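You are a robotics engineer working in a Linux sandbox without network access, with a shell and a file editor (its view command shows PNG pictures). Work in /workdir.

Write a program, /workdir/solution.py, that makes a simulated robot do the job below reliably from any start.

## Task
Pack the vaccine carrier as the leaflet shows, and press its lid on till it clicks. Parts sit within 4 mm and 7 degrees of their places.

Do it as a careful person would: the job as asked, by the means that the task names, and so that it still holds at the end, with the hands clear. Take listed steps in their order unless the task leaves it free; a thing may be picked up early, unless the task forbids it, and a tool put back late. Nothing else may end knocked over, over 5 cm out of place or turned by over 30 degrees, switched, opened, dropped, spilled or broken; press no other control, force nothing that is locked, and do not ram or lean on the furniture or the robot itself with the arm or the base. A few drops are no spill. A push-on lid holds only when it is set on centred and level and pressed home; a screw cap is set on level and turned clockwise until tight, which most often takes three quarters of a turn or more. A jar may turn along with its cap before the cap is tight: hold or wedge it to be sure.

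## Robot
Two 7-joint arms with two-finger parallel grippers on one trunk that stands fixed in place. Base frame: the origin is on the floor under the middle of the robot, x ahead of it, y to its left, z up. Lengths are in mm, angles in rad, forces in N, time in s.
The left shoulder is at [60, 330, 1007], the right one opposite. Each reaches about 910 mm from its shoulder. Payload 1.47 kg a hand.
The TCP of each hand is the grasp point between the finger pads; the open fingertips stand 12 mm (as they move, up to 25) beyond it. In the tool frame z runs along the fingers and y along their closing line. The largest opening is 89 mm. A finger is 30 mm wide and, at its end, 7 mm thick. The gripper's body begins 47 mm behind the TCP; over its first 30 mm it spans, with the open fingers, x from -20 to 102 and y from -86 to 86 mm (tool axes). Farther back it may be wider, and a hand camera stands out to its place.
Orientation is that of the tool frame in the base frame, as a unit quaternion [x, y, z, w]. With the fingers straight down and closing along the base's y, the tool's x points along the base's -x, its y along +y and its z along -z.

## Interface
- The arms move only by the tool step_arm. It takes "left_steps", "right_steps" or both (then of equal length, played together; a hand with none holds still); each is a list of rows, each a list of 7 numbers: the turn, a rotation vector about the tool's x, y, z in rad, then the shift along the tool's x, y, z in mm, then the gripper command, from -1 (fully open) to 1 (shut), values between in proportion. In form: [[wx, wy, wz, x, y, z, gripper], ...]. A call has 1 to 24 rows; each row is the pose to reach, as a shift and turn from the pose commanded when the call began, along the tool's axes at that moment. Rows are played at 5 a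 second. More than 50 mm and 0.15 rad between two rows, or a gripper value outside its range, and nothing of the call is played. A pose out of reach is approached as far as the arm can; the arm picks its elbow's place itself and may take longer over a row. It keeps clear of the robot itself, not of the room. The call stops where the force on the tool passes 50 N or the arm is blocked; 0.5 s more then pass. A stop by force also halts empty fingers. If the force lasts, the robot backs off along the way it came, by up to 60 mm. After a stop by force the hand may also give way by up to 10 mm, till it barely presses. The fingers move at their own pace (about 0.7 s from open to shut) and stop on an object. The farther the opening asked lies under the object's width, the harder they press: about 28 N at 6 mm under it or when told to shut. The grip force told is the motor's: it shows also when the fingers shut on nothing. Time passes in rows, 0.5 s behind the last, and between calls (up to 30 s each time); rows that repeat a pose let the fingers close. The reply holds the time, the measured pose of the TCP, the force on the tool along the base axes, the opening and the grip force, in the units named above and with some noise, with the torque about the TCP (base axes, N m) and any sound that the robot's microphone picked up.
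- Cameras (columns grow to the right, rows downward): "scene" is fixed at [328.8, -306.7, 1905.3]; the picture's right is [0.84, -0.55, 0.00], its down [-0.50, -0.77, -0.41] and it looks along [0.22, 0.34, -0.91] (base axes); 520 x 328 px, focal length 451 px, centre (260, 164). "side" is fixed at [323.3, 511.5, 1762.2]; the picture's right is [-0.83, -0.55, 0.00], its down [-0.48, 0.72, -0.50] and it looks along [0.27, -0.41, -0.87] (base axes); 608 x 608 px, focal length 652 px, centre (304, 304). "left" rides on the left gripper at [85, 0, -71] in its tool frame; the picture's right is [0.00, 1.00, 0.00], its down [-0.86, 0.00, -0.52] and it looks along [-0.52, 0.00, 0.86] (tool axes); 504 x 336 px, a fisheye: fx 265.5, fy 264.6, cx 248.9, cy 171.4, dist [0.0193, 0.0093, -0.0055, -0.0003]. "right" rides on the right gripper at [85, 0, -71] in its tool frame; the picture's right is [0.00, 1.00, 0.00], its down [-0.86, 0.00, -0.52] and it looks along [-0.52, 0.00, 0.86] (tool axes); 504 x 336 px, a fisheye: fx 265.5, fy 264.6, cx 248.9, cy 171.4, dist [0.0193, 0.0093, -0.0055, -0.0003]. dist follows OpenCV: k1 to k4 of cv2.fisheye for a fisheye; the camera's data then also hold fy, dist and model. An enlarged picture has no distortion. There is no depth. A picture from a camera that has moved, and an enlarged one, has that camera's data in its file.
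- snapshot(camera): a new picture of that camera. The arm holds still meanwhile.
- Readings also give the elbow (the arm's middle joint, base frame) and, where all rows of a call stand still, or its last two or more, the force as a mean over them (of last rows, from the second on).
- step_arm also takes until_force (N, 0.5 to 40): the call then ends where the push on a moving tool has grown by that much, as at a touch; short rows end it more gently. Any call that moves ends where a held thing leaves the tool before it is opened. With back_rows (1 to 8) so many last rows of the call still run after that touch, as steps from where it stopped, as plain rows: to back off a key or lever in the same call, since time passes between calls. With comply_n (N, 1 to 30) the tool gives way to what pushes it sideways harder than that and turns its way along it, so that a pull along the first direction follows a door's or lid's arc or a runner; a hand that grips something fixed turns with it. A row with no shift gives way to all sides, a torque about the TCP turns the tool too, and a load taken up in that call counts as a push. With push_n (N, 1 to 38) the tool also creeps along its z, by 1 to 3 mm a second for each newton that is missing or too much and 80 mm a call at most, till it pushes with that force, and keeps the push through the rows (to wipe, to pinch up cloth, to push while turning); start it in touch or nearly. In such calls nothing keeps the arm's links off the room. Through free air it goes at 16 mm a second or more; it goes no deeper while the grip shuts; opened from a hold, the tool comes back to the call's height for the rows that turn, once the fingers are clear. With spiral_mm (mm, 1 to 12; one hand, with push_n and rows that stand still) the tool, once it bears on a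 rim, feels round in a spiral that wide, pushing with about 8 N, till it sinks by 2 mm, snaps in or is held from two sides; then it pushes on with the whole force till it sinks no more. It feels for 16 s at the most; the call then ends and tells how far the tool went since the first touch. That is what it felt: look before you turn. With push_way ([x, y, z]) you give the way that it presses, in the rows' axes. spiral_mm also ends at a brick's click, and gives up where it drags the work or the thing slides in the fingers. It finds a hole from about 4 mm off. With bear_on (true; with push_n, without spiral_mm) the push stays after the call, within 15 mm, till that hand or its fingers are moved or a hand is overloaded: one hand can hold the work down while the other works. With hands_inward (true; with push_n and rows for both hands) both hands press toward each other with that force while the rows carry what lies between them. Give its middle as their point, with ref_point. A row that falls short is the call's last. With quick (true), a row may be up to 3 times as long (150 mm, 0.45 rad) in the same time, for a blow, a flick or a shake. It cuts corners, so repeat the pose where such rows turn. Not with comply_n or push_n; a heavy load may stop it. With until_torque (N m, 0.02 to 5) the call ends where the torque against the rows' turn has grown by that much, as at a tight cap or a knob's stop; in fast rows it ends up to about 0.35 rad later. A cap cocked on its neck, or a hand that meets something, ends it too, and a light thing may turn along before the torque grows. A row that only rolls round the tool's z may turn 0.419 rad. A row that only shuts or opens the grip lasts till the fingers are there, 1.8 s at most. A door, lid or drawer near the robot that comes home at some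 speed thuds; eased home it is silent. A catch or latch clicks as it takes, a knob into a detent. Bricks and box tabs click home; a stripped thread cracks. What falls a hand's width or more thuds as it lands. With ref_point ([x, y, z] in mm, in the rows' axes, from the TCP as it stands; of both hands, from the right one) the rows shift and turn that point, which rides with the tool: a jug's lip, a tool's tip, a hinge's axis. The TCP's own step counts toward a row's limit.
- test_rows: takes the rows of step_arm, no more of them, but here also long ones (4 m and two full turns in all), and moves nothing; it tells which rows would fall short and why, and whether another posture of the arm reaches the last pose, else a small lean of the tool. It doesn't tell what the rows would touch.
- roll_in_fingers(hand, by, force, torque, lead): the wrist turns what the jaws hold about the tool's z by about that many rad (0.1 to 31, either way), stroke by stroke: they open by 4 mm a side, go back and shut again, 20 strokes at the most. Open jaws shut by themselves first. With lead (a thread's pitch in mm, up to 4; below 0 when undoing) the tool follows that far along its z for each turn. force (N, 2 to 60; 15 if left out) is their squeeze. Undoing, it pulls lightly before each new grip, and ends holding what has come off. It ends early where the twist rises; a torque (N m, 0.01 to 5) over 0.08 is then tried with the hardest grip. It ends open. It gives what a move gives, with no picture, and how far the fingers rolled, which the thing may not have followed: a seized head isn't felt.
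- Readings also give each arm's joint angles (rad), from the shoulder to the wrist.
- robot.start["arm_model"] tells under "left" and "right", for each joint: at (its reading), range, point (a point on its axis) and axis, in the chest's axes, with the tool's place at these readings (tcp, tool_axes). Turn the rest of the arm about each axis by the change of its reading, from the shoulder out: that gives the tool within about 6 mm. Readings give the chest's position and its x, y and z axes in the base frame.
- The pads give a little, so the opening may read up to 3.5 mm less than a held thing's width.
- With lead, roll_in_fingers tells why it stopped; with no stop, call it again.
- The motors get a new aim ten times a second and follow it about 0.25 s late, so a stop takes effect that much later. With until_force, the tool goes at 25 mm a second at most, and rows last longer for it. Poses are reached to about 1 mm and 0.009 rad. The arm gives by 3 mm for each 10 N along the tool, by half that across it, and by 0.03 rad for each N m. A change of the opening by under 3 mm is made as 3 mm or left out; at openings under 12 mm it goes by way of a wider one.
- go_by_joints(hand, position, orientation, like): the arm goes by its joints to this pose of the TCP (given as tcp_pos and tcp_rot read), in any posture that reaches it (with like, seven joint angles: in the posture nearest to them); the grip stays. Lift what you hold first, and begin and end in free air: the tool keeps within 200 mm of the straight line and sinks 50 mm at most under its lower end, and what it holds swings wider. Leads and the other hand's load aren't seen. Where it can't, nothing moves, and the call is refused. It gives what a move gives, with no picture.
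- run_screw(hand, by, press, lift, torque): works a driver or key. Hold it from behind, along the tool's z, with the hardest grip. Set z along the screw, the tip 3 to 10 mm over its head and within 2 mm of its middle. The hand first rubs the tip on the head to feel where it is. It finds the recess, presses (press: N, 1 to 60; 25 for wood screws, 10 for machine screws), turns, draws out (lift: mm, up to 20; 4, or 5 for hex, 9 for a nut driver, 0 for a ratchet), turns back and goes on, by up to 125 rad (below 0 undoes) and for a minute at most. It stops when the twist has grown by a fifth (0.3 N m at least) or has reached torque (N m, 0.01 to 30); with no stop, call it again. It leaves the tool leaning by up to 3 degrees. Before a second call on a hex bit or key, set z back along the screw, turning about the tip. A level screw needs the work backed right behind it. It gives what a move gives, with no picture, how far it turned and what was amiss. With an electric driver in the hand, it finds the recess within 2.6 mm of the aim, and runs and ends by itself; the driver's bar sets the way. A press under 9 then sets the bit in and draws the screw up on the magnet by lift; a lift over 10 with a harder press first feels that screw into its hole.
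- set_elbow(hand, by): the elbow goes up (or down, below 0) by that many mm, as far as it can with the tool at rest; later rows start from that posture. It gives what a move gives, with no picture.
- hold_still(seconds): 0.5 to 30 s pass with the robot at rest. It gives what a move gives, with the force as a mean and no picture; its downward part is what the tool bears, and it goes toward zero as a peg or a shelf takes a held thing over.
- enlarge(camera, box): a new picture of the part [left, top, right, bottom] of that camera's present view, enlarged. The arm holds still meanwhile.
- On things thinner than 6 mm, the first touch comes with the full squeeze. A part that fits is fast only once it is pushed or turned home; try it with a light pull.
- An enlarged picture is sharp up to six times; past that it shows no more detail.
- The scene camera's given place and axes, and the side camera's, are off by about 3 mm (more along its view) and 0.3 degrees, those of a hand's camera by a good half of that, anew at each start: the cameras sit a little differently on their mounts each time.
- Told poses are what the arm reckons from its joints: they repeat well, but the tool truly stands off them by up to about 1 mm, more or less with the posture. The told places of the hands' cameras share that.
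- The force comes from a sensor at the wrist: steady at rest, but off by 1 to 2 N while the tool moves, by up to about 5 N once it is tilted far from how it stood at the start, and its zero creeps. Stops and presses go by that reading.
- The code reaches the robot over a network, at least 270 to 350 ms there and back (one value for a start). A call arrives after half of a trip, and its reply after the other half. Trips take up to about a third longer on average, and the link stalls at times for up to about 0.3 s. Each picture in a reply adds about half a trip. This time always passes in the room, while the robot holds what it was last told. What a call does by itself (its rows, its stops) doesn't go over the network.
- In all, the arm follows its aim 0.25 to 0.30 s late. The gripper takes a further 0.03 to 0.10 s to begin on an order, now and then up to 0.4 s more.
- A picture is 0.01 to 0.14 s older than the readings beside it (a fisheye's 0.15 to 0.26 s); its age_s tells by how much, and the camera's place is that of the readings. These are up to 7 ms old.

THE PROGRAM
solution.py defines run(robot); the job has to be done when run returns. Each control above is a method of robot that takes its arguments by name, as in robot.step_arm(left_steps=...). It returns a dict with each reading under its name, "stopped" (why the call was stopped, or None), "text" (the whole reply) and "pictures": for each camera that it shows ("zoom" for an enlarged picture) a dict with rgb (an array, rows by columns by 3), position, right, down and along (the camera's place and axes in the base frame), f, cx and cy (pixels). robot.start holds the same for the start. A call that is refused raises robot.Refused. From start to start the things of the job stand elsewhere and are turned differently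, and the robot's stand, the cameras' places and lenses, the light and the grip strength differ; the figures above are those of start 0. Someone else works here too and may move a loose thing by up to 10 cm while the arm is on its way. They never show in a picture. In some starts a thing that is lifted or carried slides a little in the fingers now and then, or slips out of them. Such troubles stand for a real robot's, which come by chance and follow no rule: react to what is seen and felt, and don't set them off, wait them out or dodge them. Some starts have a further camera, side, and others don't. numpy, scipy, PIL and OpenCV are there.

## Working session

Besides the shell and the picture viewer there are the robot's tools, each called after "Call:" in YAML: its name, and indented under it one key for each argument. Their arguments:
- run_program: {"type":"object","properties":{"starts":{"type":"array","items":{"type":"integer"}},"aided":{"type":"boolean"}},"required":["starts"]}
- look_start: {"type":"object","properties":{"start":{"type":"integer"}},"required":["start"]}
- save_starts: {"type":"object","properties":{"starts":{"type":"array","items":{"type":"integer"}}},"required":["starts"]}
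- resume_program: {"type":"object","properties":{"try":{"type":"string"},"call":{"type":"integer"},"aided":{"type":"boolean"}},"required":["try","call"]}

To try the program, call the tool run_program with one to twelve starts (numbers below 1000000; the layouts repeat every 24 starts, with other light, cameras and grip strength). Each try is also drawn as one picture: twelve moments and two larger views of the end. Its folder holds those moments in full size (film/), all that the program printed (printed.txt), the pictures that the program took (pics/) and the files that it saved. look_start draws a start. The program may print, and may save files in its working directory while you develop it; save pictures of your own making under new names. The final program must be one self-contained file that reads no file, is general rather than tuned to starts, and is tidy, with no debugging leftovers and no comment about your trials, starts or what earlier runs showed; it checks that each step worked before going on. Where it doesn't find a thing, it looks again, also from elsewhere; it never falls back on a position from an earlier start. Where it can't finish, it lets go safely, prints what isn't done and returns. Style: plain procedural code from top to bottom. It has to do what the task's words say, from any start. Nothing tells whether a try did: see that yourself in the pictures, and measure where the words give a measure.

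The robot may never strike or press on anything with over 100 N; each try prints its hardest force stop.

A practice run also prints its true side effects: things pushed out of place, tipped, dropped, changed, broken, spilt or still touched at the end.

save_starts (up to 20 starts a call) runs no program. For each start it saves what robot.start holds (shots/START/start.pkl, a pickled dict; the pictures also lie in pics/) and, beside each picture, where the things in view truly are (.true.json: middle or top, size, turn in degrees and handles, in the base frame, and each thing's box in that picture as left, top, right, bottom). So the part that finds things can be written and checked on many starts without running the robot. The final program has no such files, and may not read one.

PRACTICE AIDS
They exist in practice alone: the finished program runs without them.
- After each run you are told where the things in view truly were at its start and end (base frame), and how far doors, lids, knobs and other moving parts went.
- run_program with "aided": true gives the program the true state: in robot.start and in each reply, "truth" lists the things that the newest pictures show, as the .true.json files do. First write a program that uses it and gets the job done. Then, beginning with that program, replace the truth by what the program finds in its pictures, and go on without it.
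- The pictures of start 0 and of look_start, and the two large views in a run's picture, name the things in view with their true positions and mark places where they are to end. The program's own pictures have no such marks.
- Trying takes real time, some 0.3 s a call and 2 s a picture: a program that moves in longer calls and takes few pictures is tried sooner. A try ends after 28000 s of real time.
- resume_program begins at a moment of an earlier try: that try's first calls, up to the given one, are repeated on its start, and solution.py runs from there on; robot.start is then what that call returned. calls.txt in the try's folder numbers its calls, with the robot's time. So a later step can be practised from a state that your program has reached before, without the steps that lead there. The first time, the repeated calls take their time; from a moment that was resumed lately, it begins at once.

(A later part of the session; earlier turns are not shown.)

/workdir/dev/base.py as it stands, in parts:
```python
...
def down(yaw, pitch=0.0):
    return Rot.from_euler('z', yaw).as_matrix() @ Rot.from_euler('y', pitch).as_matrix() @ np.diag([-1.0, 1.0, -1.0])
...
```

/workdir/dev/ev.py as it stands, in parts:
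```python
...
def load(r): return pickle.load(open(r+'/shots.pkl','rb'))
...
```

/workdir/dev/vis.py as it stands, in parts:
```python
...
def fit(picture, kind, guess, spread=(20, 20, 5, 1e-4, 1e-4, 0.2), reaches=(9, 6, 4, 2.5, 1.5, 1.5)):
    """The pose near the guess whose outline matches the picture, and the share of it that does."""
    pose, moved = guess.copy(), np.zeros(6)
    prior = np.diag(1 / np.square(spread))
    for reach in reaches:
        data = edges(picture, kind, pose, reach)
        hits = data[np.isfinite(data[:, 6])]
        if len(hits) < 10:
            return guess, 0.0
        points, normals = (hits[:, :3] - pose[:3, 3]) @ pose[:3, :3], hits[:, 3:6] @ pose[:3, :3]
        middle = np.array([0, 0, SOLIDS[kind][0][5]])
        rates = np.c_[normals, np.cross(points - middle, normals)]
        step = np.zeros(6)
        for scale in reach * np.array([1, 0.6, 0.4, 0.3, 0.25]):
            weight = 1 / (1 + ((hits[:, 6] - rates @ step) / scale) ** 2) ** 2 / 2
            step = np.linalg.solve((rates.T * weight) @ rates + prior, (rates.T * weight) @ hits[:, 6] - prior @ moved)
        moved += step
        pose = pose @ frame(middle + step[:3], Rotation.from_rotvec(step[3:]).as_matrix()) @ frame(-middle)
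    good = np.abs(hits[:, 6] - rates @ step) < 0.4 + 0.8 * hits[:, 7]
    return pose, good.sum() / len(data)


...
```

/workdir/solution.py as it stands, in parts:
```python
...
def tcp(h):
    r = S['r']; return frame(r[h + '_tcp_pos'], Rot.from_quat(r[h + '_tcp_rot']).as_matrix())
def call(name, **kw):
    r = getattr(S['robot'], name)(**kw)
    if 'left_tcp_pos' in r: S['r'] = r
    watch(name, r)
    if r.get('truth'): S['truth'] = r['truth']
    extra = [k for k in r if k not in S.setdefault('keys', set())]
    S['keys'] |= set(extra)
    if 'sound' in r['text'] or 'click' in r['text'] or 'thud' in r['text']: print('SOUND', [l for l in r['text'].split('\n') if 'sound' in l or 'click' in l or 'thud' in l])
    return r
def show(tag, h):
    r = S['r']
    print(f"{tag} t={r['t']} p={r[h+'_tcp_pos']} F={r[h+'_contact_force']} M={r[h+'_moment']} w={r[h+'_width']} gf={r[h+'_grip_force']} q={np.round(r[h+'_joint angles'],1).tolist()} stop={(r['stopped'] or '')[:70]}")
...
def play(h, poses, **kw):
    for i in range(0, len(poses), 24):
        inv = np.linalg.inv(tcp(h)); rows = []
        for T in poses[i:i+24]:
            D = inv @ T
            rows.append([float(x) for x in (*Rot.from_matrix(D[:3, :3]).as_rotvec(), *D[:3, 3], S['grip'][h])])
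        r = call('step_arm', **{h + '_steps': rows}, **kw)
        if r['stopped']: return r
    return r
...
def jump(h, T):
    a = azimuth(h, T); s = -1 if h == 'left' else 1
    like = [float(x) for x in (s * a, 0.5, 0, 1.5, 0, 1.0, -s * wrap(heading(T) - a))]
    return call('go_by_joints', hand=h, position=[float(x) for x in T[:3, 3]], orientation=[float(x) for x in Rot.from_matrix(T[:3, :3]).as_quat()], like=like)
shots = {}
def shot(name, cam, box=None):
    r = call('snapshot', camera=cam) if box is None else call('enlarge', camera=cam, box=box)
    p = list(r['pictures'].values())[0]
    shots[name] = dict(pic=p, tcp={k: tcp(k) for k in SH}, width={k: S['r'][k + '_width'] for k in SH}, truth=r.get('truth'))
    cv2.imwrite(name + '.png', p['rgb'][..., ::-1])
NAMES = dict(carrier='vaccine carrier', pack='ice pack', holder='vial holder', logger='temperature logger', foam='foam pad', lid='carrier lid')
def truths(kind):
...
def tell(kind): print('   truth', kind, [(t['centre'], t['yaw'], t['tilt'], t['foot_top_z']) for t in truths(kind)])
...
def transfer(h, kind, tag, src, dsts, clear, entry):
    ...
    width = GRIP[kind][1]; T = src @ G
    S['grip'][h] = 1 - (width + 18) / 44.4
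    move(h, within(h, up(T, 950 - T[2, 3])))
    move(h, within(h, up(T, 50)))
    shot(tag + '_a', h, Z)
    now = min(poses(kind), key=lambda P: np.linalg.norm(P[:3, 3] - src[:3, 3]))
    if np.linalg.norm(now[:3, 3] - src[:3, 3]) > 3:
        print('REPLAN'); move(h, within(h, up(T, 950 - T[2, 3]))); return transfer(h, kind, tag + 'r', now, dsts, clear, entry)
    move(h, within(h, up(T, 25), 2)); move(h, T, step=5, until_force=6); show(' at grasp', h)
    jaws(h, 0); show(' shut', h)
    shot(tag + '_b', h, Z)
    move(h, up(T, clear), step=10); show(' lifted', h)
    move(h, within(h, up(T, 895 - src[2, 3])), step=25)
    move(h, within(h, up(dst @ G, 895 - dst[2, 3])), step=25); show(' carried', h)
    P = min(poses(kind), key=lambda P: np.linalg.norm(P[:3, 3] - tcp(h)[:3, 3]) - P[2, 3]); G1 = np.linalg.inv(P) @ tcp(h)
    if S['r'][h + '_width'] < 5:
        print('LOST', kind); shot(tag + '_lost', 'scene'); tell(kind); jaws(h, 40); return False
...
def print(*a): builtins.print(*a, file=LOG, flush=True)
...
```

```bash
cd /workdir && cat > dev/main.py <<'E'
"""Packs the vaccine carrier as the leaflet shows and presses its lid on.

Things are found with the hand cameras: a colour search gives a rough place, and the
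outline of a simple model is then fitted to the picture. Poses are 4 x 4 matrices in the
base frame (mm); a thing's origin is the middle of its underside.
"""
from collections import namedtuple

import cv2
import numpy as np
from scipy.ndimage import gaussian_filter1d, maximum_filter
from scipy.spatial.transform import Rotation

rad = np.radians
inv = np.linalg.inv

# ------------------------------------------------------------------ robot and table

SHOULDER = {'left': np.array([60.0, 330.0, 1007.0]), 'right': np.array([60.0, -330.0, 1007.0])}
ARM_LENGTH, WRIST_OFFSET, HAND_LENGTH = 648.7, 76.0, 247.0
CAMERA_IN_TOOL = np.array([85.0, 0.0, -71.0])
CAMERA_LEAN = rad(31)       # with the tool leaning this far its camera looks straight down
FINGERTIP = 25.0            # beyond the TCP, with the jaws nearly shut
OPEN = 88.8
TABLE = 740.0
TRAVEL = 975.0              # height of the empty hand on its way
WORK_X = 590.0              # with the carrier this near, all of its slots are in reach
LIFT = 30.0                 # a thing is lifted this far before the grip on it is checked
CLEAR = 136.0               # above the carrier's foot, a carried thing clears all that is in it
TRIES = 6

# ------------------------------------------------------------------ the things

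# Mix of red, green and blue that falls on leaving a paint, and the least fall that counts.
PAINT = {
    'blue': ((-1, 0, 1), 18),
    'white': ((1, 0, -1), 25),
    'pale': ((-1, 0.7, 0.3), 7),
    'orange': ((1, -0.5, -0.5), 18),
    'purple': ((0, -1, 1), 10),
    'yellow': ((0, 1, -1), 14),
    'dark': ((-0.33, -0.34, -0.33), 14),
}

# A rounded block: half length and width, corner radius, heights, edge radius, where it stands.
Solid = namedtuple('Solid', 'paint a b corner bottom top edge centres', defaults=[[(0, 0)]])
VIALS = [(x, y) for x in (-27.2, 0, 27.2) for y in (-27.2, 0, 27.2) if x or y]
SOLIDS = {
    'carrier': [Solid('blue', 93.9, 93.9, 11.7, 0, 105.4, 11.7), Solid('white', 80.65, 80.65, 0.5, 99, 108, 0)],
    'pack': [Solid('pale', 46.6, 10.85, 4.1, 0.8, 105.1, 4.1), Solid('blue', 6.9, 6.9, 6.9, 105.6, 105.8, 0)],
    'holder': [Solid('orange', 39.2, 39.2, 0.5, 0, 20.6, 0), Solid('purple', 6.05, 6.05, 6.05, 36.5, 37.6, 0, VIALS)],
    'logger': [Solid('yellow', 9.1, 9.1, 9.1, 0, 55, 2.5), Solid('dark', 5.8, 5.8, 5.8, 54.3, 54.4, 0)],
    'foam': [Solid('dark', 45.6, 45.6, 0.5, 0, 9, 0)],
    'lid': [Solid('blue', 94.7, 94.7, 12.5, 0, 41.7, 7), Solid('white', 45.4, 11.2, 5.7, 40.3, 63.9, 5.7)],
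    'fingers': [Solid('dark', 14.7, 3.85, 0, -24, 10.8, 0, [(0, 48.25), (0, -48.25)])],
}
SYMMETRY = {'carrier': 4, 'pack': 2, 'holder': 4, 'logger': 24, 'foam': 4, 'lid': 2}

# Width in the jaws, height of the top, how far below it the fingertips go, ways to take it.
Hold = namedtuple('Hold', 'width top depth ways')
HOLD = {
    'carrier': Hold(22, 108, 24, 2),
    'pack': Hold(22, 104, 42, 2),
    'holder': Hold(28.4, 60, 19, 8),
    'logger': Hold(18.7, 55, 34, 24),
    'foam': Hold(21, 24, 12.5, 4),
    'lid': Hold(22, 64, 21, 2),
}
NEAR_WALL = -83.0

# Heights above a part's seat: where it enters, what stops the fingertips, where it may be let go.
Seat = namedtuple('Seat', 'entry ledge release')
SEAT = {
    'pack': Seat(88, 88, 36),
    'holder': Seat(80, 0, 6),
    'logger': Seat(38, 38, 25),
    'foam': Seat(24, 0, 5),
    'lid': Seat(24, 0, 6),
}
SLOT_OFFSET, FLOOR, TUBE_FLOOR, WELL_TOP = 59.2, 20.0, 22.0, 100.0

# How far a fit may stray from its guess: shifts in mm, then turns in rad.
STANDING = (20, 20, 6, 1e-4, 1e-4, 0.2)
LEANING = (20, 20, 6, 0.01, 0.01, 0.2)
HELD = (3, 3, 6, 0.012, 0.012, 0.1)
CELL = 2.0

now = {}


# ------------------------------------------------------------------ poses

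def wrap(angle, period=2 * np.pi):
    return (angle + period / 2) % period - period / 2


def about_z(angle):
    return Rotation.from_euler('z', angle).as_matrix()


def frame(position, axes=np.eye(3)):
    pose = np.eye(4)
    pose[:3, :3], pose[:3, 3] = axes, position
    return pose


def raised(pose, by):
    return frame([0, 0, by]) @ pose


def yaw(pose):
    return np.arctan2(pose[1, 0], pose[0, 0])


def upright(pose):
    return frame(pose[:3, 3], about_z(yaw(pose)))


def apart(a, b):
    """Distance between two poses as seen from above."""
    return np.linalg.norm(a[:2, 3] - b[:2, 3])


def tool_axes(side, lean):
    """Fingers down with the camera toward `side`, the tips then swung that way by `lean`."""
    return about_z(side) @ Rotation.from_euler('y', -lean).as_matrix() @ np.diag([1.0, -1.0, -1.0])


def heading(tool):
    return np.arctan2(tool[0, 1], -tool[1, 1])


def tip_height(tool):
    return tool[2, 3] + FINGERTIP * tool[2, 2] - 15 * abs(tool[2, 0])


# ------------------------------------------------------------------ pictures

def camera_axes(picture):
    return np.array([picture['right'], picture['down'], picture['along']])


def project(picture, points):
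    x, y, z = np.moveaxis((points - picture['position']) @ camera_axes(picture).T, -1, 0)
    if picture.get('model') == 'fisheye':
        radius = np.hypot(x, y) + 1e-9
        angle = np.arctan2(radius, z)
        scale = angle * np.polyval([*picture['dist'][::-1], 1], angle ** 2) / radius
    else:
        scale = 1 / np.maximum(z, 1)
    return picture['cx'] + picture['f'] * x * scale, picture['cy'] + picture.get('fy', picture['f']) * y * scale


def sample(picture, image, points):
    """The image's values where the points show; nan outside it."""
    u, v = project(picture, points)
    return cv2.remap(image, np.float32(u - 0.5), np.float32(v - 0.5), cv2.INTER_LINEAR, borderValue=(np.nan,) * 4)


def section(solid, grow):
    angles = rad(np.add.outer([0, 90, 180, 270], np.linspace(0, 90, 7))).ravel()
    signs = np.repeat([(1, 1), (-1, 1), (-1, -1), (1, -1)], 7, axis=0)
    corners = signs * (solid.a - solid.corner, solid.b - solid.corner)
    return corners + max(solid.corner + grow, 0) * np.c_[np.cos(angles), np.sin(angles)]


def surfaces(solid, pose):
    """Points on each copy of the solid, for a thing at that pose."""
    rings = []
    for angle in rad([0, 22.5, 45, 67.5, 90]):
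        ring = section(solid, solid.edge * (np.cos(angle) - 1))
        rise = solid.edge * (1 - np.sin(angle))
        rings += [np.c_[ring, np.full(len(ring), z)] for z in (solid.bottom + rise, solid.top - rise)]
    return [(np.vstack(rings) + (*centre, 0)) @ pose[:3, :3].T + pose[:3, 3] for centre in solid.centres]


def silhouette(picture, points):
    """Evenly spaced points on a convex body's outline, with their outward normals."""
    local = (points - picture['position']) @ camera_axes(picture).T
    flat = np.float32(local[:, :2] / np.maximum(local[:, 2:], 1))
    hull = points[cv2.convexHull(flat, returnPoints=False)[:, 0]]
    rays = hull - picture['position']
    rays /= np.linalg.norm(rays, axis=1, keepdims=True)
    normals = np.cross(np.roll(rays, -1, axis=0), rays)
    arcs = np.linalg.norm(normals, axis=1) + 1e-12
    ends = np.cumsum(arcs)
    marks = np.arange(0, ends[-1], 0.008)
    k = np.searchsorted(ends, marks)
    share = ((ends[k] - marks) / arcs[k])[:, None]
    return hull[k] * share + np.roll(hull, -1, axis=0)[k] * (1 - share), normals[k] / arcs[k, None]


def edges(picture, kind, pose, reach):
    """Outline points in view, their normals, how far out the real edge lies (or nan), mm per pixel."""
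    image = np.float32(picture['rgb'])
    found = []
    for solid in SOLIDS[kind]:
        mix, least = PAINT[solid.paint]
        points, normals = map(np.vstack, zip(*(silhouette(picture, body) for body in surfaces(solid, pose))))
        pixel = np.linalg.norm(points - picture['position'], axis=1) / picture['f']
        count = int(reach / np.median(pixel)) + 5
        steps = np.arange(-count, count + 1)
        profile = sample(picture, image, points[:, None] + np.outer(pixel, steps)[..., None] * normals[:, None]) @ mix
        fall = np.nan_to_num(-5 * gaussian_filter1d(profile, 1.3, order=1, axis=1, truncate=3))
        peak = (fall > least) & (fall >= np.roll(fall, 1, axis=1)) & (fall > np.roll(fall, -1, axis=1))
        peak[:, :2] = peak[:, -2:] = False
        k = np.argmax(peak * np.sqrt(np.abs(fall)) / (1 + (2 * steps / count) ** 2), axis=1)
        rows = np.arange(len(k))
        before, at, after = fall[rows, k - 1], fall[rows, k], fall[rows, k + 1]
        offset = (steps[k] + 0.5 * (after - before) / np.maximum(2 * at - before - after, 1e-6)) * pixel
        offset[~peak[rows, k]] = np.nan
        seen = np.isfinite(profile[:, count])
        found.append((points[seen], normals[seen], offset[seen], pixel[seen]))
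    return [np.concatenate(column) for column in zip(*found)]


def fit(picture, kind, guess, spread):
    """The pose near the guess whose outline matches the picture, and the share of it that does."""
    pose, moved = guess, np.zeros(6)
    prior = np.diag(1 / np.square(spread))
    pivot = np.array([0, 0, SOLIDS[kind][0].top])
    for reach in (9, 6, 4, 2.5, 1.5, 1.5):
        points, normals, offset, pixel = edges(picture, kind, pose, reach)
        hit = np.isfinite(offset)
        if hit.sum() < 10:
            return guess, 0.0
        normals, offset = normals[hit] @ pose[:3, :3], offset[hit]
        rates = np.c_[normals, np.cross((points[hit] - pose[:3, 3]) @ pose[:3, :3] - pivot, normals)]
        step = np.zeros(6)
        for scale in reach * np.array([1, 0.6, 0.4, 0.3, 0.25]):
            weighted = rates.T * 0.5 / (1 + ((offset - rates @ step) / scale) ** 2) ** 2
            step = np.linalg.solve(weighted @ rates + prior, weighted @ offset - prior @ moved)
        moved += step
        pose = pose @ frame(pivot + step[:3], Rotation.from_rotvec(step[3:]).as_matrix()) @ frame(-pivot)
    return pose, np.sum(np.abs(offset - rates @ step) < 0.3 + 0.8 * pixel[hit]) / len(hit)


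def match(picture, kind, guesses, spread, least):
    """The best fit from any of the guesses, or None if too little of its outline shows."""
    pose, share = max((fit(picture, kind, guess, spread) for guess in guesses), key=lambda result: result[1])
    return pose if share >= least else None


def ramp(value, zero, one):
    return np.clip((value - zero) / (one - zero), 0, 1)


def paints(picture):
    """How much each pixel looks like each paint, taking the grey surroundings as the reference."""
    image = np.float32(picture['rgb'])
    grey = (np.ptp(image, axis=2) < 0.15 * image.max(axis=2)) & (image.min(axis=2) > 50)
    if grey.sum() > 500:
        image *= 100 / np.median(image[grey], axis=0)
    r, g, b = np.moveaxis(image, 2, 0)
    blue = ramp((b - r) / (b + r + 10), 0.18, 0.34) * ramp(b - g, 5, 15)
    orange = ramp((r - g) / (r + g + 10), 0.15, 0.28)
    return {
        'blue': blue,
        'white': 1 - blue,
        'pale': ramp(g - r, 2, 13) * ramp(b - g, -12, -2) * (1 - blue),
        'orange': orange,
        'purple': ramp(b - g, 4, 16) * ramp(r - g, -4, 4),
        'yellow': ramp((g - b) / (g + b + 10), 0.18, 0.35) * ramp(r - g, -5, 5) * (1 - orange),
        'dark': ramp(image.max(axis=2), 88, 62),
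    }


def stencil(solid, turn, grow, size):
    mask = np.zeros((2 * size + 1, 2 * size + 1), np.uint8)
    for centre in solid.centres:
        points = (section(solid, grow) + centre) @ about_z(turn)[:2, :2].T
        cv2.fillPoly(mask, [np.int32(np.round((points / CELL + size) * 16))], 1, shift=4)
    return np.float32(mask)


def search(picture, kind, floor):
    """The upright things of this kind that stand at about that height, the clearest first."""
    solids, colours = SOLIDS[kind], paints(picture)
    x, y = np.meshgrid(np.arange(380, 960, CELL), picture['position'][1] + np.arange(-500, 500, CELL))
    tops = [np.nan_to_num(sample(picture, colours[s.paint], np.dstack([x, y, np.full_like(x, floor + s.top)])))
            for s in solids]
    size = int(1.42 * solids[0].a / CELL) + 5
    turns = [0.0] if kind == 'logger' else np.arange(0, 2 * np.pi / SYMMETRY[kind], rad(6))
    scores = np.ones((len(turns), *x.shape), np.float32)
    for score, turn in zip(scores, turns):
        faces = [stencil(solid, turn, -1.5, size) for solid in solids]
        for n, (solid, top) in enumerate(zip(solids, tops)):
            inside = faces[n] * (1 - sum(faces[n + 1:]))
            around = stencil(solid, turn, 7, size) - stencil(solid, turn, 1, size)
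            contrast = cv2.filter2D(top, -1, inside / inside.sum() - around / around.sum())
            score *= np.clip(contrast, 0, 1) ** (1 / len(solids))
    best = scores.max(axis=0) * (x > 460) * (x < 880)
    peaks = sorted(map(tuple, np.argwhere((best == maximum_filter(best, 15)) & (best > 0.3))), key=lambda p: -best[p])
    found = []
    for p in peaks[:10]:
        guess = frame([x[p], y[p], floor], about_z(turns[scores[:, p[0], p[1]].argmax()]))
        pose, share = fit(picture, kind, guess, STANDING)
        if share > 0.45 and share * best[p] > 0.24 and abs(pose[2, 3] - floor) < 15:
            found.append((share * best[p], pose))
    poses = [pose for _, pose in sorted(found, key=lambda entry: -entry[0])]
    return [pose for n, pose in enumerate(poses) if all(apart(pose, other) > 20 for other in poses[:n])]


# ------------------------------------------------------------------ moving the arms

def call(control, **arguments):
    reply = getattr(now['robot'], control)(**arguments)
    if 'left_tcp_pos' in reply:
        now['reading'] = reply
    if reply.get('heard'):
        now['heard'] += ' ' + str(reply['heard'])
    return reply


def tcp(hand, reading=None):
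    reading = reading or now['reading']
    return frame(reading[hand + '_tcp_pos'], Rotation.from_quat(reading[hand + '_tcp_rot']).as_matrix())


def wrist(hand, tool):
    return tool[:3, 3] - HAND_LENGTH * tool[:3, 2] - SHOULDER[hand]


def bearing(hand, tool):
    x, y, _ = wrist(hand, tool)
    return np.arctan2(y, x)


def roll(hand, tool):
    """The camera's side, counted from the arm's direction; the last joint can't pass half a turn."""
    return wrap(heading(tool) - bearing(hand, tool))


def slack(hand, tool):
    """How much farther the arm could stretch with the tool at this pose."""
    arm = wrist(hand, tool)
    along = arm @ tool[:3, 2]
    return ARM_LENGTH - np.hypot(along, np.sqrt(arm @ arm - along ** 2) - WRIST_OFFSET)


def within_reach(hand, tool, margin):
    tool = tool.copy()
    for _ in range(40):
        short = margin - slack(hand, tool)
        if short < 0.1:
            break
        tool[:3, 3] -= short * about_z(bearing(hand, tool))[:, 0]
    return tool


def move(hand, goal, step=35.0, **guards):
    """Goes straight to the goal, `step` mm a row. Returns why it stopped short, or None."""
    start, goal = tcp(hand), within_reach(hand, goal, 2)
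    first, last = (bearing(hand, tool) + roll(hand, tool) for tool in (start, goal))
    level = about_z(-first) @ start[:3, :3]
    swing = Rotation.from_matrix(level.T @ about_z(-last) @ goal[:3, :3]).as_rotvec()
    shift = goal[:3, 3] - start[:3, 3]
    count = int(max(np.linalg.norm(shift) / step, (abs(last - first) + np.linalg.norm(swing)) / 0.125)) + 1
    path = []
    for t in np.arange(1, count + 1) / count:
        axes = about_z(first + t * (last - first)) @ level @ Rotation.from_rotvec(t * swing).as_matrix()
        path.append(within_reach(hand, frame(start[:3, 3] + t * shift, axes), 2))
    for n in range(0, count, 24):
        steps = [inv(tcp(hand)) @ pose for pose in path[n:n + 24]]
        rows = [[*Rotation.from_matrix(s[:3, :3]).as_rotvec(), *s[:3, 3], now['jaws'][hand]] for s in steps]
        stopped = call('step_arm', **{hand + '_steps': np.array(rows).tolist()}, **guards)['stopped']
        if stopped:
            return stopped
    return None


def stay(hand, rows, **guards):
    return call('step_arm', **{hand + '_steps': [[0, 0, 0, 0, 0, 0, now['jaws'][hand]]] * rows}, **guards)


def aim_jaws(hand, width):
    """Sets the opening that the jaws take with the next move."""
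    now['jaws'][hand] = float(np.clip(1 - 2 * width / OPEN, -1, 1))


def set_jaws(hand, width):
    aim_jaws(hand, width)
    stay(hand, 2)


def holds(hand, kind):
    squash = 14 if kind == 'foam' else 4
    return now['jaws'][hand] == 1 and -squash < now['reading'][hand + '_width'] - HOLD[kind].width < 4


def rise(hand):
    """Draws the empty hand straight up to its travelling height."""
    for height, step in ((min(tcp(hand)[2, 3] + 50, TRAVEL), 15), (TRAVEL, 35)):
        if tcp(hand)[2, 3] < height - 3:
            move(hand, raised(tcp(hand), height - tcp(hand)[2, 3]), step)


def rest_pose(hand):
    return frame([520, np.sign(SHOULDER[hand][1]) * 450, 1020], tool_axes(0, rad(15)))


def park(hand):
    if apart(tcp(hand), rest_pose(hand)) > 20:
        rise(hand)
        move(hand, rest_pose(hand))


def use(hand):
    park('right' if hand == 'left' else 'left')


def unwind(hand):
    """Brings the arm by its joints to rest, with the camera in front and the wrist unwound."""
    pose = rest_pose(hand)
    turn = np.sign(SHOULDER[hand][1]) * bearing(hand, pose)
    call('go_by_joints', hand=hand, position=pose[:3, 3].tolist(),
         orientation=Rotation.from_matrix(pose[:3, :3]).as_quat().tolist(),
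         like=[-float(turn), 0.5, 0, 1.5, 0, 1.0, -float(turn)])


# ------------------------------------------------------------------ looking

def photo(hand, kind=None, pose=None, margin=15):
    """A picture from the hand's camera: all of its view, or enlarged around a thing."""
    if kind is None:
        picture = call('snapshot', camera=hand)['pictures'][hand]
    else:
        start = now['robot'].start
        lens = start['pictures'][hand]
        pose = tcp(hand, start) @ inv(tcp(hand)) @ pose
        u, v = project(lens, np.vstack([body for solid in SOLIDS[kind] for body in surfaces(solid, pose)]))
        border = margin * lens['f'] / np.linalg.norm(pose[:3, 3] - lens['position']) + 10
        rows, columns = lens['rgb'].shape[:2]
        left, top = np.clip([u.min() - border, v.min() - border], (50, 0), (columns - 140, rows - 90))
        right, bottom = np.clip([u.max() + border, v.max() + border], (left + 90, top + 90), (columns - 50, rows))
        picture = call('enlarge', camera=hand, box=[int(left), int(top), int(right), int(bottom)])['pictures']['zoom']
    return dict(picture, position=picture['position'] + tcp(hand)[:3, :3] @ now['mount'].get(hand, np.zeros(3)))


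def look_down(hand, x, y, z):
    """Puts the camera there, looking straight down. The first time, the open fingers show how it is mounted."""
    use(hand)
    rise(hand)
    axes = tool_axes(0, CAMERA_LEAN)
    aim_jaws(hand, OPEN)
    move(hand, within_reach(hand, frame([x, y, z] - axes @ CAMERA_IN_TOOL, axes), 10))
    if hand not in now['mount']:
        stay(hand, 2)
        fingers = match(photo(hand, 'fingers', tcp(hand), 8), 'fingers', [tcp(hand)], (5, 5, 5, 1e-4, 1e-4, 1e-4), 0.45)
        if fingers is not None:
            now['mount'][hand] = -(inv(tcp(hand)) @ fingers)[:3, 3]


def nearer_hand(y):
    return 'left' if y > 0 else 'right'


def locate(kind, near_y):
    """All things of this kind on the table, looking from one place after another till some show."""
    for x, y in [(650, near_y)] + sorted([(x, y) for x in (680, 560) for y in (-420, -150, 150, 420)],
                                         key=lambda spot: abs(spot[1] - near_y)):
        hand = nearer_hand(y)
        look_down(hand, x, y, 1130)
        found = search(photo(hand), kind, TABLE + (0 if kind == 'carrier' else 4))
        if kind != 'carrier':
            found = [pose for pose in found if np.abs((inv(now['carrier']) @ pose)[:2, 3]).max() > 100]
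        if found:
            return found
    return []


def facing_robot(carrier):
    """The same carrier, with its y axis on the side that points away from the robot."""
    return frame(carrier[:3, 3], about_z(wrap(yaw(carrier), np.pi / 2) - np.pi / 2))


def sight_carrier(picture):
    """Notes where the carrier stands now. False if the picture doesn't show it."""
    carrier = match(picture, 'carrier', [now['carrier']], STANDING, 0.4)
    if carrier is None or apart(carrier, now['carrier']) > 8:
        carrier = next(iter(search(picture, 'carrier', TABLE)), carrier)
    if carrier is not None:
        now['carrier'] = facing_robot(carrier)
    return carrier is not None


def find_carrier():
    found = locate('carrier', now['carrier'][1, 3] if 'carrier' in now else -20)
    if found:
        now['carrier'] = facing_robot(found[0])
    return bool(found)


def inspect(hand, kind, seat):
    """The pose of the part in or over its seat, or None if there is none."""
    for dx, dy in ((0, 0), (-25, 25), (25, -25)):
        x, y, z = now['carrier'][:3, 3]
        look_down(hand, x + dx, y + dy, z + (380 if kind == 'lid' else 335))
        picture = photo(hand, 'carrier', now['carrier'], 25)
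        if kind != 'lid' and not sight_carrier(picture):
            find_carrier()
            continue
        goal = now['carrier'] @ seat
        if kind in ('holder', 'logger'):
            picture = photo(hand, kind, goal, 30)
        guesses = [raised(goal, height) for height in np.arange(0, SEAT[kind].entry + 20, 12)]
        part = match(picture, kind, guesses, LEANING, 0.4)
        if part is not None:
            return part
    return None


def seated(kind, part, seat):
    error = inv(now['carrier'] @ seat) @ part
    turned = 0 if kind == 'logger' else abs(wrap(yaw(error), 2 * np.pi / SYMMETRY[kind]))
    return np.linalg.norm(error[:2, 3]) < (8 if kind == 'lid' else 3.5) and abs(error[2, 3]) < 5 and turned < rad(6)


def in_hand(hand, kind, grip):
    """The tool's pose in the frame of the thing it holds, as the camera shows it, or None."""
    if not holds(hand, kind):
        return None
    expected = tcp(hand) @ inv(grip)
    guesses = [raised(expected, -slide) for slide in np.arange(0, HOLD[kind].top - tip_height(grip), 6)] or [expected]
    part = match(photo(hand, kind, expected), kind, guesses, HELD, 0.3)
    return None if part is None else inv(part) @ tcp(hand)


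# ------------------------------------------------------------------ handling

def plan(kind, part, goal):
    """The hand, its grip and the turn of the goal that stay best within reach, and the slack left."""
    hold, options = HOLD[kind], []
    for lean in rad(np.arange(0, 1 if kind == 'carrier' else 36, 5)):
        for way in range(hold.ways):
            axes = tool_axes(2 * np.pi * way / hold.ways, lean)
            tips = [0, NEAR_WALL if kind == 'carrier' else 0, hold.top - hold.depth + 15 * np.sin(lean)]
            grip = frame(tips - FINGERTIP * axes[:, 2], axes)
            over = 20 if goal[2, 3] < TABLE + 12 else now['carrier'][2, 3] + CLEAR - goal[2, 3]
            for hand in SHOULDER:
                def strain(poses):
                    spare = min(slack(hand, pose @ grip) for pose in poses)
                    twist = max(abs(roll(hand, pose @ grip)) for pose in poses)
                    return spare, 0.2 * twist + 100 * (twist > rad(150))
                spare_here, twist_here = strain([part, raised(part, 40)])
                for n in range(1 if kind == 'carrier' else SYMMETRY[kind]):
                    turn = frame(0, about_z(2 * np.pi * n / SYMMETRY[kind]))
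                    spare_there, twist_there = strain([goal @ turn, raised(goal @ turn, over)])
                    spare = min(spare_here, spare_there)
                    cost = 4 * lean + 0.5 * max(0, 15 - spare) - spare / 500 + twist_here + twist_there
                    options.append((cost, hand, grip, turn, spare))
    return min(options, key=lambda option: option[0])[1:]


def grasp(hand, kind, part, grip):
    """Closes the fingers on a standing thing, looking again on the way down. Returns its pose, or None."""
    hold = HOLD[kind]
    use(hand)
    rise(hand)
    aim_jaws(hand, hold.width + 18)
    move(hand, raised(part @ grip, max(TRAVEL - (part @ grip)[2, 3], hold.depth + 30)))
    move(hand, raised(part @ grip, hold.depth + 14), 20, until_force=8)
    for lowered in (False, True):
        seen = match(photo(hand, kind, part), kind, [part], LEANING if kind == 'pack' else STANDING, 0.3)
        if seen is None or apart(seen, part) > (5 if lowered else 12):
            return None
        part = frame(seen[:3, 3], part[:3, :3]) if kind == 'logger' else upright(seen)
        if not lowered:
            move(hand, raised(part @ grip, hold.depth + 6), 8, until_force=6)
            if move(hand, part @ grip, 4, until_force=6):
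                move(hand, raised(tcp(hand), 1.5))
    if tip_height(inv(part) @ tcp(hand)) > hold.top - 0.45 * hold.depth:
        return None
    set_jaws(hand, 0)
    if not holds(hand, kind):
        set_jaws(hand, hold.width + 18)
        return None
    return part


def let_go(hand, kind):
    set_jaws(hand, HOLD[kind].width + 9)
    rise(hand)


def set_down(hand, kind, part, grip):
    """Stands the held thing back where it was taken."""
    if apart(tcp(hand), part @ grip) > 15:
        height = now['carrier'][2, 3] + CLEAR + 10
        move(hand, raised(tcp(hand), height - (tcp(hand) @ inv(grip))[2, 3]), 20)
        move(hand, raised(part @ grip, height - part[2, 3]), 25)
        move(hand, raised(part @ grip, LIFT + 10), 20, until_force=6)
    move(hand, raised(part @ grip, -3), 3, until_force=5)
    let_go(hand, kind)


def drag(kind, part, goal):
    """Slides a standing thing over the table."""
    hand, grip, turn, _ = plan(kind, part, goal)
    taken = grasp(hand, kind, part, grip)
    if taken is not None:
        shift = goal @ inv(part)
        move(hand, raised(shift @ tcp(hand), 1), 6, until_force=25)
        let_go(hand, kind)
    return taken is not None


def bring_carrier():
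    """Finds the carrier, and pulls it near and square by its front wall if it stands otherwise."""
    for _ in range(4):
        if not find_carrier():
            return False
        carrier = now['carrier']
        if abs(carrier[0, 3] - WORK_X) < 15 and abs(wrap(yaw(carrier) + np.pi / 2)) < rad(8):
            break
        drag('carrier', carrier, frame([WORK_X, *carrier[1:3, 3]], about_z(-np.pi / 2)))
    return True


def next_pack(goal):
    """The nearest ice pack. If the one behind it is out of reach, the rack is first drawn a little nearer."""
    for _ in range(3):
        packs = sorted(locate('pack', -260), key=lambda pose: pose[0, 3])
        if len(packs) < 2 or now['rack drawn'] or plan('pack', packs[1], packs[1])[3] > 8:
            break
        toward = packs[0][:3, 1] * -np.sign(packs[0][0, 1])
        for by in range(10, 45, 4):
            pulled = frame(by * toward) @ packs[1]
            if plan('pack', pulled, pulled)[3] > 14:
                break
        now['rack drawn'] = drag('pack', packs[0], frame(by * toward) @ packs[0])
    return packs[0] if packs else None


def insert(hand, kind, seat, grip):
    """Lowers the held part into its seat. Returns whether it got there, and the grip as last seen."""
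    entry, ledge, release = SEAT[kind]
    high = CLEAR - seat[2, 3]
    move(hand, raised(tcp(hand), now['carrier'][2, 3] + CLEAR + 8 - (tcp(hand) @ inv(grip))[2, 3]), 25)
    for _ in range(4):
        if not holds(hand, kind):
            break
        for height in sorted({high + 8, min(high, entry + 8)}, reverse=True):
            for _ in range(3):
                aim = raised(now['carrier'] @ seat @ grip, height)
                move(hand, aim, 25, **({'until_force': 5} if height < high else {}))
                seen = in_hand(hand, kind, grip)
                grip = grip if seen is None else seen
                if not holds(hand, kind) or (kind != 'lid' and not sight_carrier(photo(hand))):
                    return False, grip
                if np.linalg.norm((raised(now['carrier'] @ seat @ grip, height) - aim)[:3, 3]) < 6:
                    break
        goal = now['carrier'] @ seat @ grip
        if slack(hand, raised(goal, entry)) < 1:
            break
        move(hand, raised(goal, entry + 5), 5, until_force=5)
        lowest = max(-4, ledge + 1.5 - tip_height(grip)) if ledge else -4
        if not move(hand, raised(goal, max(entry - 8, lowest)), 2, until_force=5):
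            move(hand, raised(goal, lowest), 4 if lowest > -4 else 3, until_force=5)
        if holds(hand, kind) and tcp(hand)[2, 3] - goal[2, 3] < release:
            return True, grip
        move(hand, raised(tcp(hand), goal[2, 3] + high + 8 - tcp(hand)[2, 3]), 10)
    return False, grip


def press_lid(hand):
    """Presses the lid down by its handle till it clicks."""
    for _ in range(3):
        if 'snap' in now['heard']:
            break
        stay(hand, 12, push_n=38, push_way=(-tcp(hand)[2, :3]).tolist())


def transfer(kind, part, seat):
    """One try at taking the part to its seat. Returns the hand if the part left its place in it."""
    hand, grip, turn, _ = plan(kind, part, now['carrier'] @ seat)
    part = grasp(hand, kind, part, grip)
    if part is None:
        return None
    grip = inv(part) @ tcp(hand)
    move(hand, raised(tcp(hand), LIFT), 8)
    held = in_hand(hand, kind, grip)
    if not holds(hand, kind):
        let_go(hand, kind)
        return None
    if held is None or tip_height(held) > HOLD[kind].top - 0.6 * HOLD[kind].depth:
        set_down(hand, kind, part, grip)
        return None
    now['heard'] = ''
    arrived, held = insert(hand, kind, seat @ turn, held)
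    if arrived and kind == 'lid':
        press_lid(hand)
    if arrived or not holds(hand, kind):
        let_go(hand, kind)
    else:
        set_down(hand, kind, part, held)
    return hand


def fit_part(kind, seat):
    """Puts one part in its seat (a pose in the carrier's frame). Returns how it sits there, or None."""
    part = None
    for _ in range(TRIES):
        if part is None and kind == 'pack':
            part = next_pack(now['carrier'] @ seat)
        elif part is None:
            part = next(iter(locate(kind, now['carrier'][1, 3] + 300)), None)
        if part is None:
            return None
        hand, part = transfer(kind, upright(part), seat), None
        if hand:
            part = inspect(hand, kind, seat)
            if part is not None and seated(kind, part, seat) and (kind != 'lid' or 'snap' in now['heard']):
                return inv(now['carrier']) @ part
    return None


# ------------------------------------------------------------------ the job

def slot(side):
    return frame(about_z(side) @ [SLOT_OFFSET, 0, FLOOR], about_z(side + np.pi / 2))


def pack_carrier(steps):
    """Works through the steps, striking off each one that is done."""
    for hand in SHOULDER:
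        unwind(hand)
    if not bring_carrier():
        return
    while steps:
        _, kind, seat = steps[0]
        if kind == 'logger':
            seat = frame([*now['tube'], FLOOR + TUBE_FLOOR])
        sits = fit_part(kind, seat)
        if sits is None:
            return
        if kind == 'holder':
            now['tube'] = sits[:2, 3]
        steps.pop(0)


def run(robot):
    now.clear()
    now.update({'robot': robot, 'reading': robot.start, 'jaws': {'left': -1.0, 'right': -1.0},
                'mount': {}, 'heard': '', 'rack drawn': False})
    steps = [
        ('back ice pack', 'pack', slot(np.pi / 2)),
        ('right ice pack', 'pack', slot(0)),
        ('left ice pack', 'pack', slot(np.pi)),
        ('front ice pack', 'pack', slot(-np.pi / 2)),
        ('vial holder', 'holder', frame([0, 0, FLOOR])),
        ('temperature logger', 'logger', None),
        ('foam pad', 'foam', frame([0, 0, WELL_TOP])),
        ('lid', 'lid', frame([0, 0, WELL_TOP])),
    ]
    pack_carrier(steps)
    for hand in SHOULDER:
        park(hand)
    print('Not done: ' + ', '.join(step[0] for step in steps) if steps else 'The carrier is packed and its lid clicked home.')
E
cat > dev/hook.py <<'E'


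# ================= development logging (not part of the final program) =================
import pickle as _pk, traceback as _tb
_N = dict(carrier='vaccine carrier', pack='ice pack', holder='vial holder', logger='temperature logger', foam='foam pad', lid='carrier lid')
_S = dict(n=0, truth=[], depth=0, pics=[], old=[])
def _log(*a): print(f"[{_S['n']} t={now['reading']['t']:.0f}]" + '  ' * _S['depth'], *a, file=_S['f'], flush=True)
def _true(kind, P):
    c = [t for t in _S['truth'] if t['name'] == _N.get(kind)]
    if not c: return ''
    mid = (P @ [0, 0, HOLD[kind].top / 2, 1])[:3]
    t = min(c, key=lambda t: np.linalg.norm(np.array(t['centre']) - mid))
    return f"ERR {(mid - t['centre']).round(1).tolist()} yaw {np.degrees(wrap(yaw(P) - rad(t['yaw']), 2 * np.pi / SYMMETRY[kind])):.1f} ttilt {t['tilt']}"
def _fmt(P): return 'None' if P is None else f"{P[:3, 3].round(1).tolist()} yaw {np.degrees(yaw(P)):.1f} tilt {np.degrees(np.arccos(min(1, abs(P[2, 2])))):.1f}"
_call = call
def call(control, **kw):
    r = _call(control, **kw); _S['n'] += 1
    if r.get('truth'):
        _S['truth'] = r['truth']
        cur = [(t['name'], np.array(t['centre']), t['yaw'], t['tilt']) for t in r['truth'] if 'shirt' not in t['name'] and 'yaw' in t]
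        for n, c, y, ti in cur:
            same = [np.linalg.norm(c - o[1]) for o in _S['old'] if o[0] == n]
            if same and min(same) > 3.5 and not [h for h in SHOULDER if now['jaws'][h] == 1 and np.linalg.norm(tcp(h)[:3, 3] - c) < 130]: _log('MOVED', n, round(min(same)), 'to', c.tolist(), y, ti)
        _S['old'] = cur + [o for o in _S['old'] if o[0] not in [c[0] for c in cur]]
    if r.get('stopped'): _log('STOP', r['stopped'][:90], [(r[h + '_tcp_pos'], r[h + '_contact_force']) for h in SHOULDER if h + '_steps' in kw])
    if r.get('heard'): _log('HEARD', r['heard'])
    return r
_photo = photo
def photo(*a, **k):
    p = _photo(*a, **k); p['n'] = _S['n']; p['truth'] = _S['truth']; p['tcp'] = tcp(a[0]); p['fits'] = []; _S['pics'].append(p); return p
def match(picture, kind, guesses, spread, least):
    pose, share = max((fit(picture, kind, guess, spread) for guess in guesses), key=lambda result: result[1])
    picture['fits'].append(dict(kind=kind, guesses=guesses, spread=spread, pose=pose, share=share, who=_tb.extract_stack()[-2].name))
    _log('match', _tb.extract_stack()[-2].name, kind, 'q %.2f' % share, 'FAIL' if share < least else '', _fmt(pose), _true(kind, pose) if kind in _N else '')
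    return pose if share >= least else None
_search = search
def search(picture, kind, floor):
    r = _search(picture, kind, floor); picture['fits'].append(dict(kind=kind, floor=floor, who='search'))
    _log('search', kind, len(r), *[_fmt(P) + ' ' + _true(kind, P) + ';' for P in r]); return r
def _wrap(name, tell):
    f = globals()[name]
    def g(*a, **k):
        _log('>', name, *[x for x in a if isinstance(x, str)]); _S['depth'] += 1
        try: r = f(*a, **k)
        finally: _S['depth'] -= 1
        _log('<', name, tell(r, *a)); return r
    globals()[name] = g
_plan = plan
def plan(kind, part, goal):
    r = _plan(kind, part, goal); _log('plan', kind, r[0], 'lean %.0f slack %.1f' % (np.degrees(np.arcsin(r[1][2, 0])), r[3]), 'head', np.degrees([heading(part @ r[1]), heading(goal @ r[2] @ r[1])]).round().tolist()); return r
_in_hand = in_hand
def in_hand(hand, kind, grip):
    r = _in_hand(hand, kind, grip)
    _log('in_hand', 'None' if r is None else 'change ' + _fmt(inv(grip) @ grip @ grip @ inv(r)) + ' depth %.1f' % (HOLD[kind].top - tip_height(r)), 'w', now['reading'][hand + '_width'], 'gf', now['reading'][hand + '_grip_force']); return r
_wrap('grasp', lambda r, *a: _fmt(r)); _wrap('set_down', lambda r, *a: ''); _wrap('drag', lambda r, *a: r)
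_wrap('insert', lambda r, hand, kind, seat, grip: f"{r[0]} rel {_fmt(inv(now['carrier'] @ seat) @ tcp(hand) @ inv(r[1]))}")
_wrap('inspect', lambda r, hand, kind, seat: 'None' if r is None else f"{seated(kind, r, seat)} rel {_fmt(inv(now['carrier'] @ seat) @ r)}")
_wrap('fit_part', lambda r, *a: 'FAILED' if r is None else 'ok'); _wrap('press_lid', lambda r, *a: now['heard'])
_run = run
def run(robot):
    _S['f'] = open('log.txt', 'w')
    try: _run(robot)
    except Exception: _log('EXCEPTION', _tb.format_exc()); raise
    finally:
        _log('END mounts', {h: m.round(1).tolist() for h, m in now['mount'].items()})
        _pk.dump(_S['pics'], open('pics.pkl', 'wb'))
E
cat > dev/mk.sh <<'E'
cd /workdir && cat dev/main.py dev/hook.py > solution.py && python -c "import solution"
E
sh dev/mk.sh; python - <<'E'
import sys,time,pickle; sys.path.insert(0,'/workdir')
from dev.main import *
now['carrier']=frame([590,0,740],about_z(-np.pi/2))
for kind,P,seat in [('logger',frame([600,350,744]),frame([0,0,42])),('pack',frame([600,-250,745],about_z(-1.5)),slot(np.pi/2)),('holder',frame([600,420,744]),frame([0,0,20]))]:
    t=time.time(); r=plan(kind,P,now['carrier']@seat); print(kind,r[0],r[3],time.time()-t)
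st=pickle.load(open('/workdir/shots/1/start.pkl','rb')); print({k:type(v) for k,v in st['pictures']['left'].items()})
E
df -h /workdir | tail -1; du -sh /workdir/runs
```

```text
logger left 76.93048959832674 0.48383641242980957
pack right 15.933809343326175 0.004338264465332031
holder left 70.94540415071629 0.029557228088378906
{'position': <class 'numpy.ndarray'>, 'right': <class 'numpy.ndarray'>, 'down': <class 'numpy.ndarray'>, 'along': <class 'numpy.ndarray'>, 'f': <class 'float'>, 'cx': <class 'float'>, 'cy': <class 'float'>, 'fy': <class 'float'>, 'dist': <class 'numpy.ndarray'>, 'model': <class 'str'>, 'age_s': <class 'float'>, 'rgb': <class 'numpy.ndarray'>}
/dev/vda        252G  2.3G   79G   3% /
921M	/workdir/runs
```

Call:
run_program:
  starts: [1,3]
  aided: true

```text
start 1: the program ran to its end; ended at 489 s after 280 calls; force stops 0; side effects: none; picture: runs/009_start1/film.png
truly, at the start (base frame, mm): vaccine carrier middle [692.0, -8.0, 794.0], turned -88.0 degrees; ice pack middle [614.0, -239.0, 797.0], turned -74.0 degrees; ice pack middle [668.0, -223.0, 797.0], turned -74.0 degrees; ice pack middle [722.0, -208.0, 797.0], turned -74.0 degrees; ice pack middle [775.0, -192.0, 797.0], turned -74.0 degrees; vial holder middle [601.0, 389.0, 774.0], turned -88.0 degrees; temperature logger middle [639.0, 306.0, 771.0], turned -9.0 degrees; foam pad middle [606.0, 231.0, 756.0], turned -88.0 degrees; carrier lid middle [768.0, 315.0, 776.0], turned -88.0 degrees; white kit tray middle [708.0, 313.0, 744.0], turned -88.0 degrees
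truly, at the end (base frame, mm): vaccine carrier middle [592.0, -6.0, 794.0], turned -90.0 degrees; ice pack middle [652.0, -6.0, 812.0], turned 90.0 degrees; ice pack middle [594.0, -66.0, 812.0], turned 1.0 degrees; ice pack middle [593.0, 55.0, 812.0], turned 1.0 degrees; ice pack middle [531.0, -5.0, 812.0], turned 90.0 degrees; vial holder middle [591.0, -4.0, 790.0], turned -90.0 degrees; temperature logger middle [591.0, -4.0, 809.0], turned -36.0 degrees; foam pad middle [588.0, -2.0, 852.0], turned -89.0 degrees; carrier lid middle [768.0, 315.0, 776.0], turned -88.0 degrees; green t-shirt middle [647.0, -463.0, 792.0], its own corners (two of the hem, then the upper outer ends) [[758.0, -438.0, 795.0], [754.0, -514.0, 789.0], [675.0, -530.0, 791.0], [678.0, -401.0, 792.0]], the middle of its top edge [759.0, -461.0, 791.0], 28% lying open; folded green t-shirt middle [666.0, -460.0, 771.0], turned -89.0 degrees; folded green t-shirt middle [665.0, -468.0, 750.0], turned -91.0 degrees; white kit tray middle [708.0, 313.0, 744.0], turned -88.0 degrees; ice pack rack middle [673.0, -222.0, 755.0], turned -74.0 degrees
Not done: foam pad, lid

start 3: the program ran to its end; ended at 571 s after 293 calls; force stops 0; side effects: none; picture: runs/009_start3/film.png
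truly, at the start (base frame, mm): vaccine carrier middle [703.0, -156.0, 794.0], turned -91.0 degrees; ice pack middle [596.0, -349.0, 797.0], turned -84.0 degrees; ice pack middle [651.0, -343.0, 797.0], turned -84.0 degrees; ice pack middle [707.0, -337.0, 797.0], turned -84.0 degrees; ice pack middle [763.0, -332.0, 797.0], turned -84.0 degrees; vial holder middle [577.0, 189.0, 774.0], turned -85.0 degrees; temperature logger middle [605.0, 111.0, 771.0], turned -24.0 degrees; foam pad middle [590.0, 32.0, 756.0], turned -85.0 degrees; carrier lid middle [748.0, 123.0, 776.0], turned -85.0 degrees
truly, at the end (base frame, mm): vaccine carrier middle [591.0, -157.0, 794.0], turned -90.0 degrees; ice pack middle [652.0, -158.0, 812.0], turned 89.0 degrees; ice pack middle [592.0, -216.0, 812.0], turned 0.0 degrees; ice pack middle [592.0, -97.0, 812.0], turned 0.0 degrees; ice pack middle [531.0, -156.0, 812.0], turned 89.0 degrees; vial holder middle [593.0, -159.0, 790.0], turned -90.0 degrees; temperature logger middle [593.0, -158.0, 809.0], turned -52.0 degrees; foam pad middle [592.0, 33.0, 756.0], turned -87.0 degrees; carrier lid middle [748.0, 123.0, 776.0], turned -85.0 degrees; green t-shirt middle [647.0, -613.0, 792.0], its own corners (two of the hem, then the upper outer ends) [[757.0, -588.0, 795.0], [754.0, -664.0, 789.0], [675.0, -680.0, 791.0], [678.0, -551.0, 792.0]], the middle of its top edge [759.0, -611.0, 791.0], 28% lying open; folded green t-shirt middle [666.0, -610.0, 771.0], turned -89.0 degrees; ice pack rack middle [679.0, -340.0, 755.0], turned -84.0 degrees; folded green t-shirt middle [665.0, -619.0, 750.0], turned -91.0 degrees
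Not done: foam pad, lid
```

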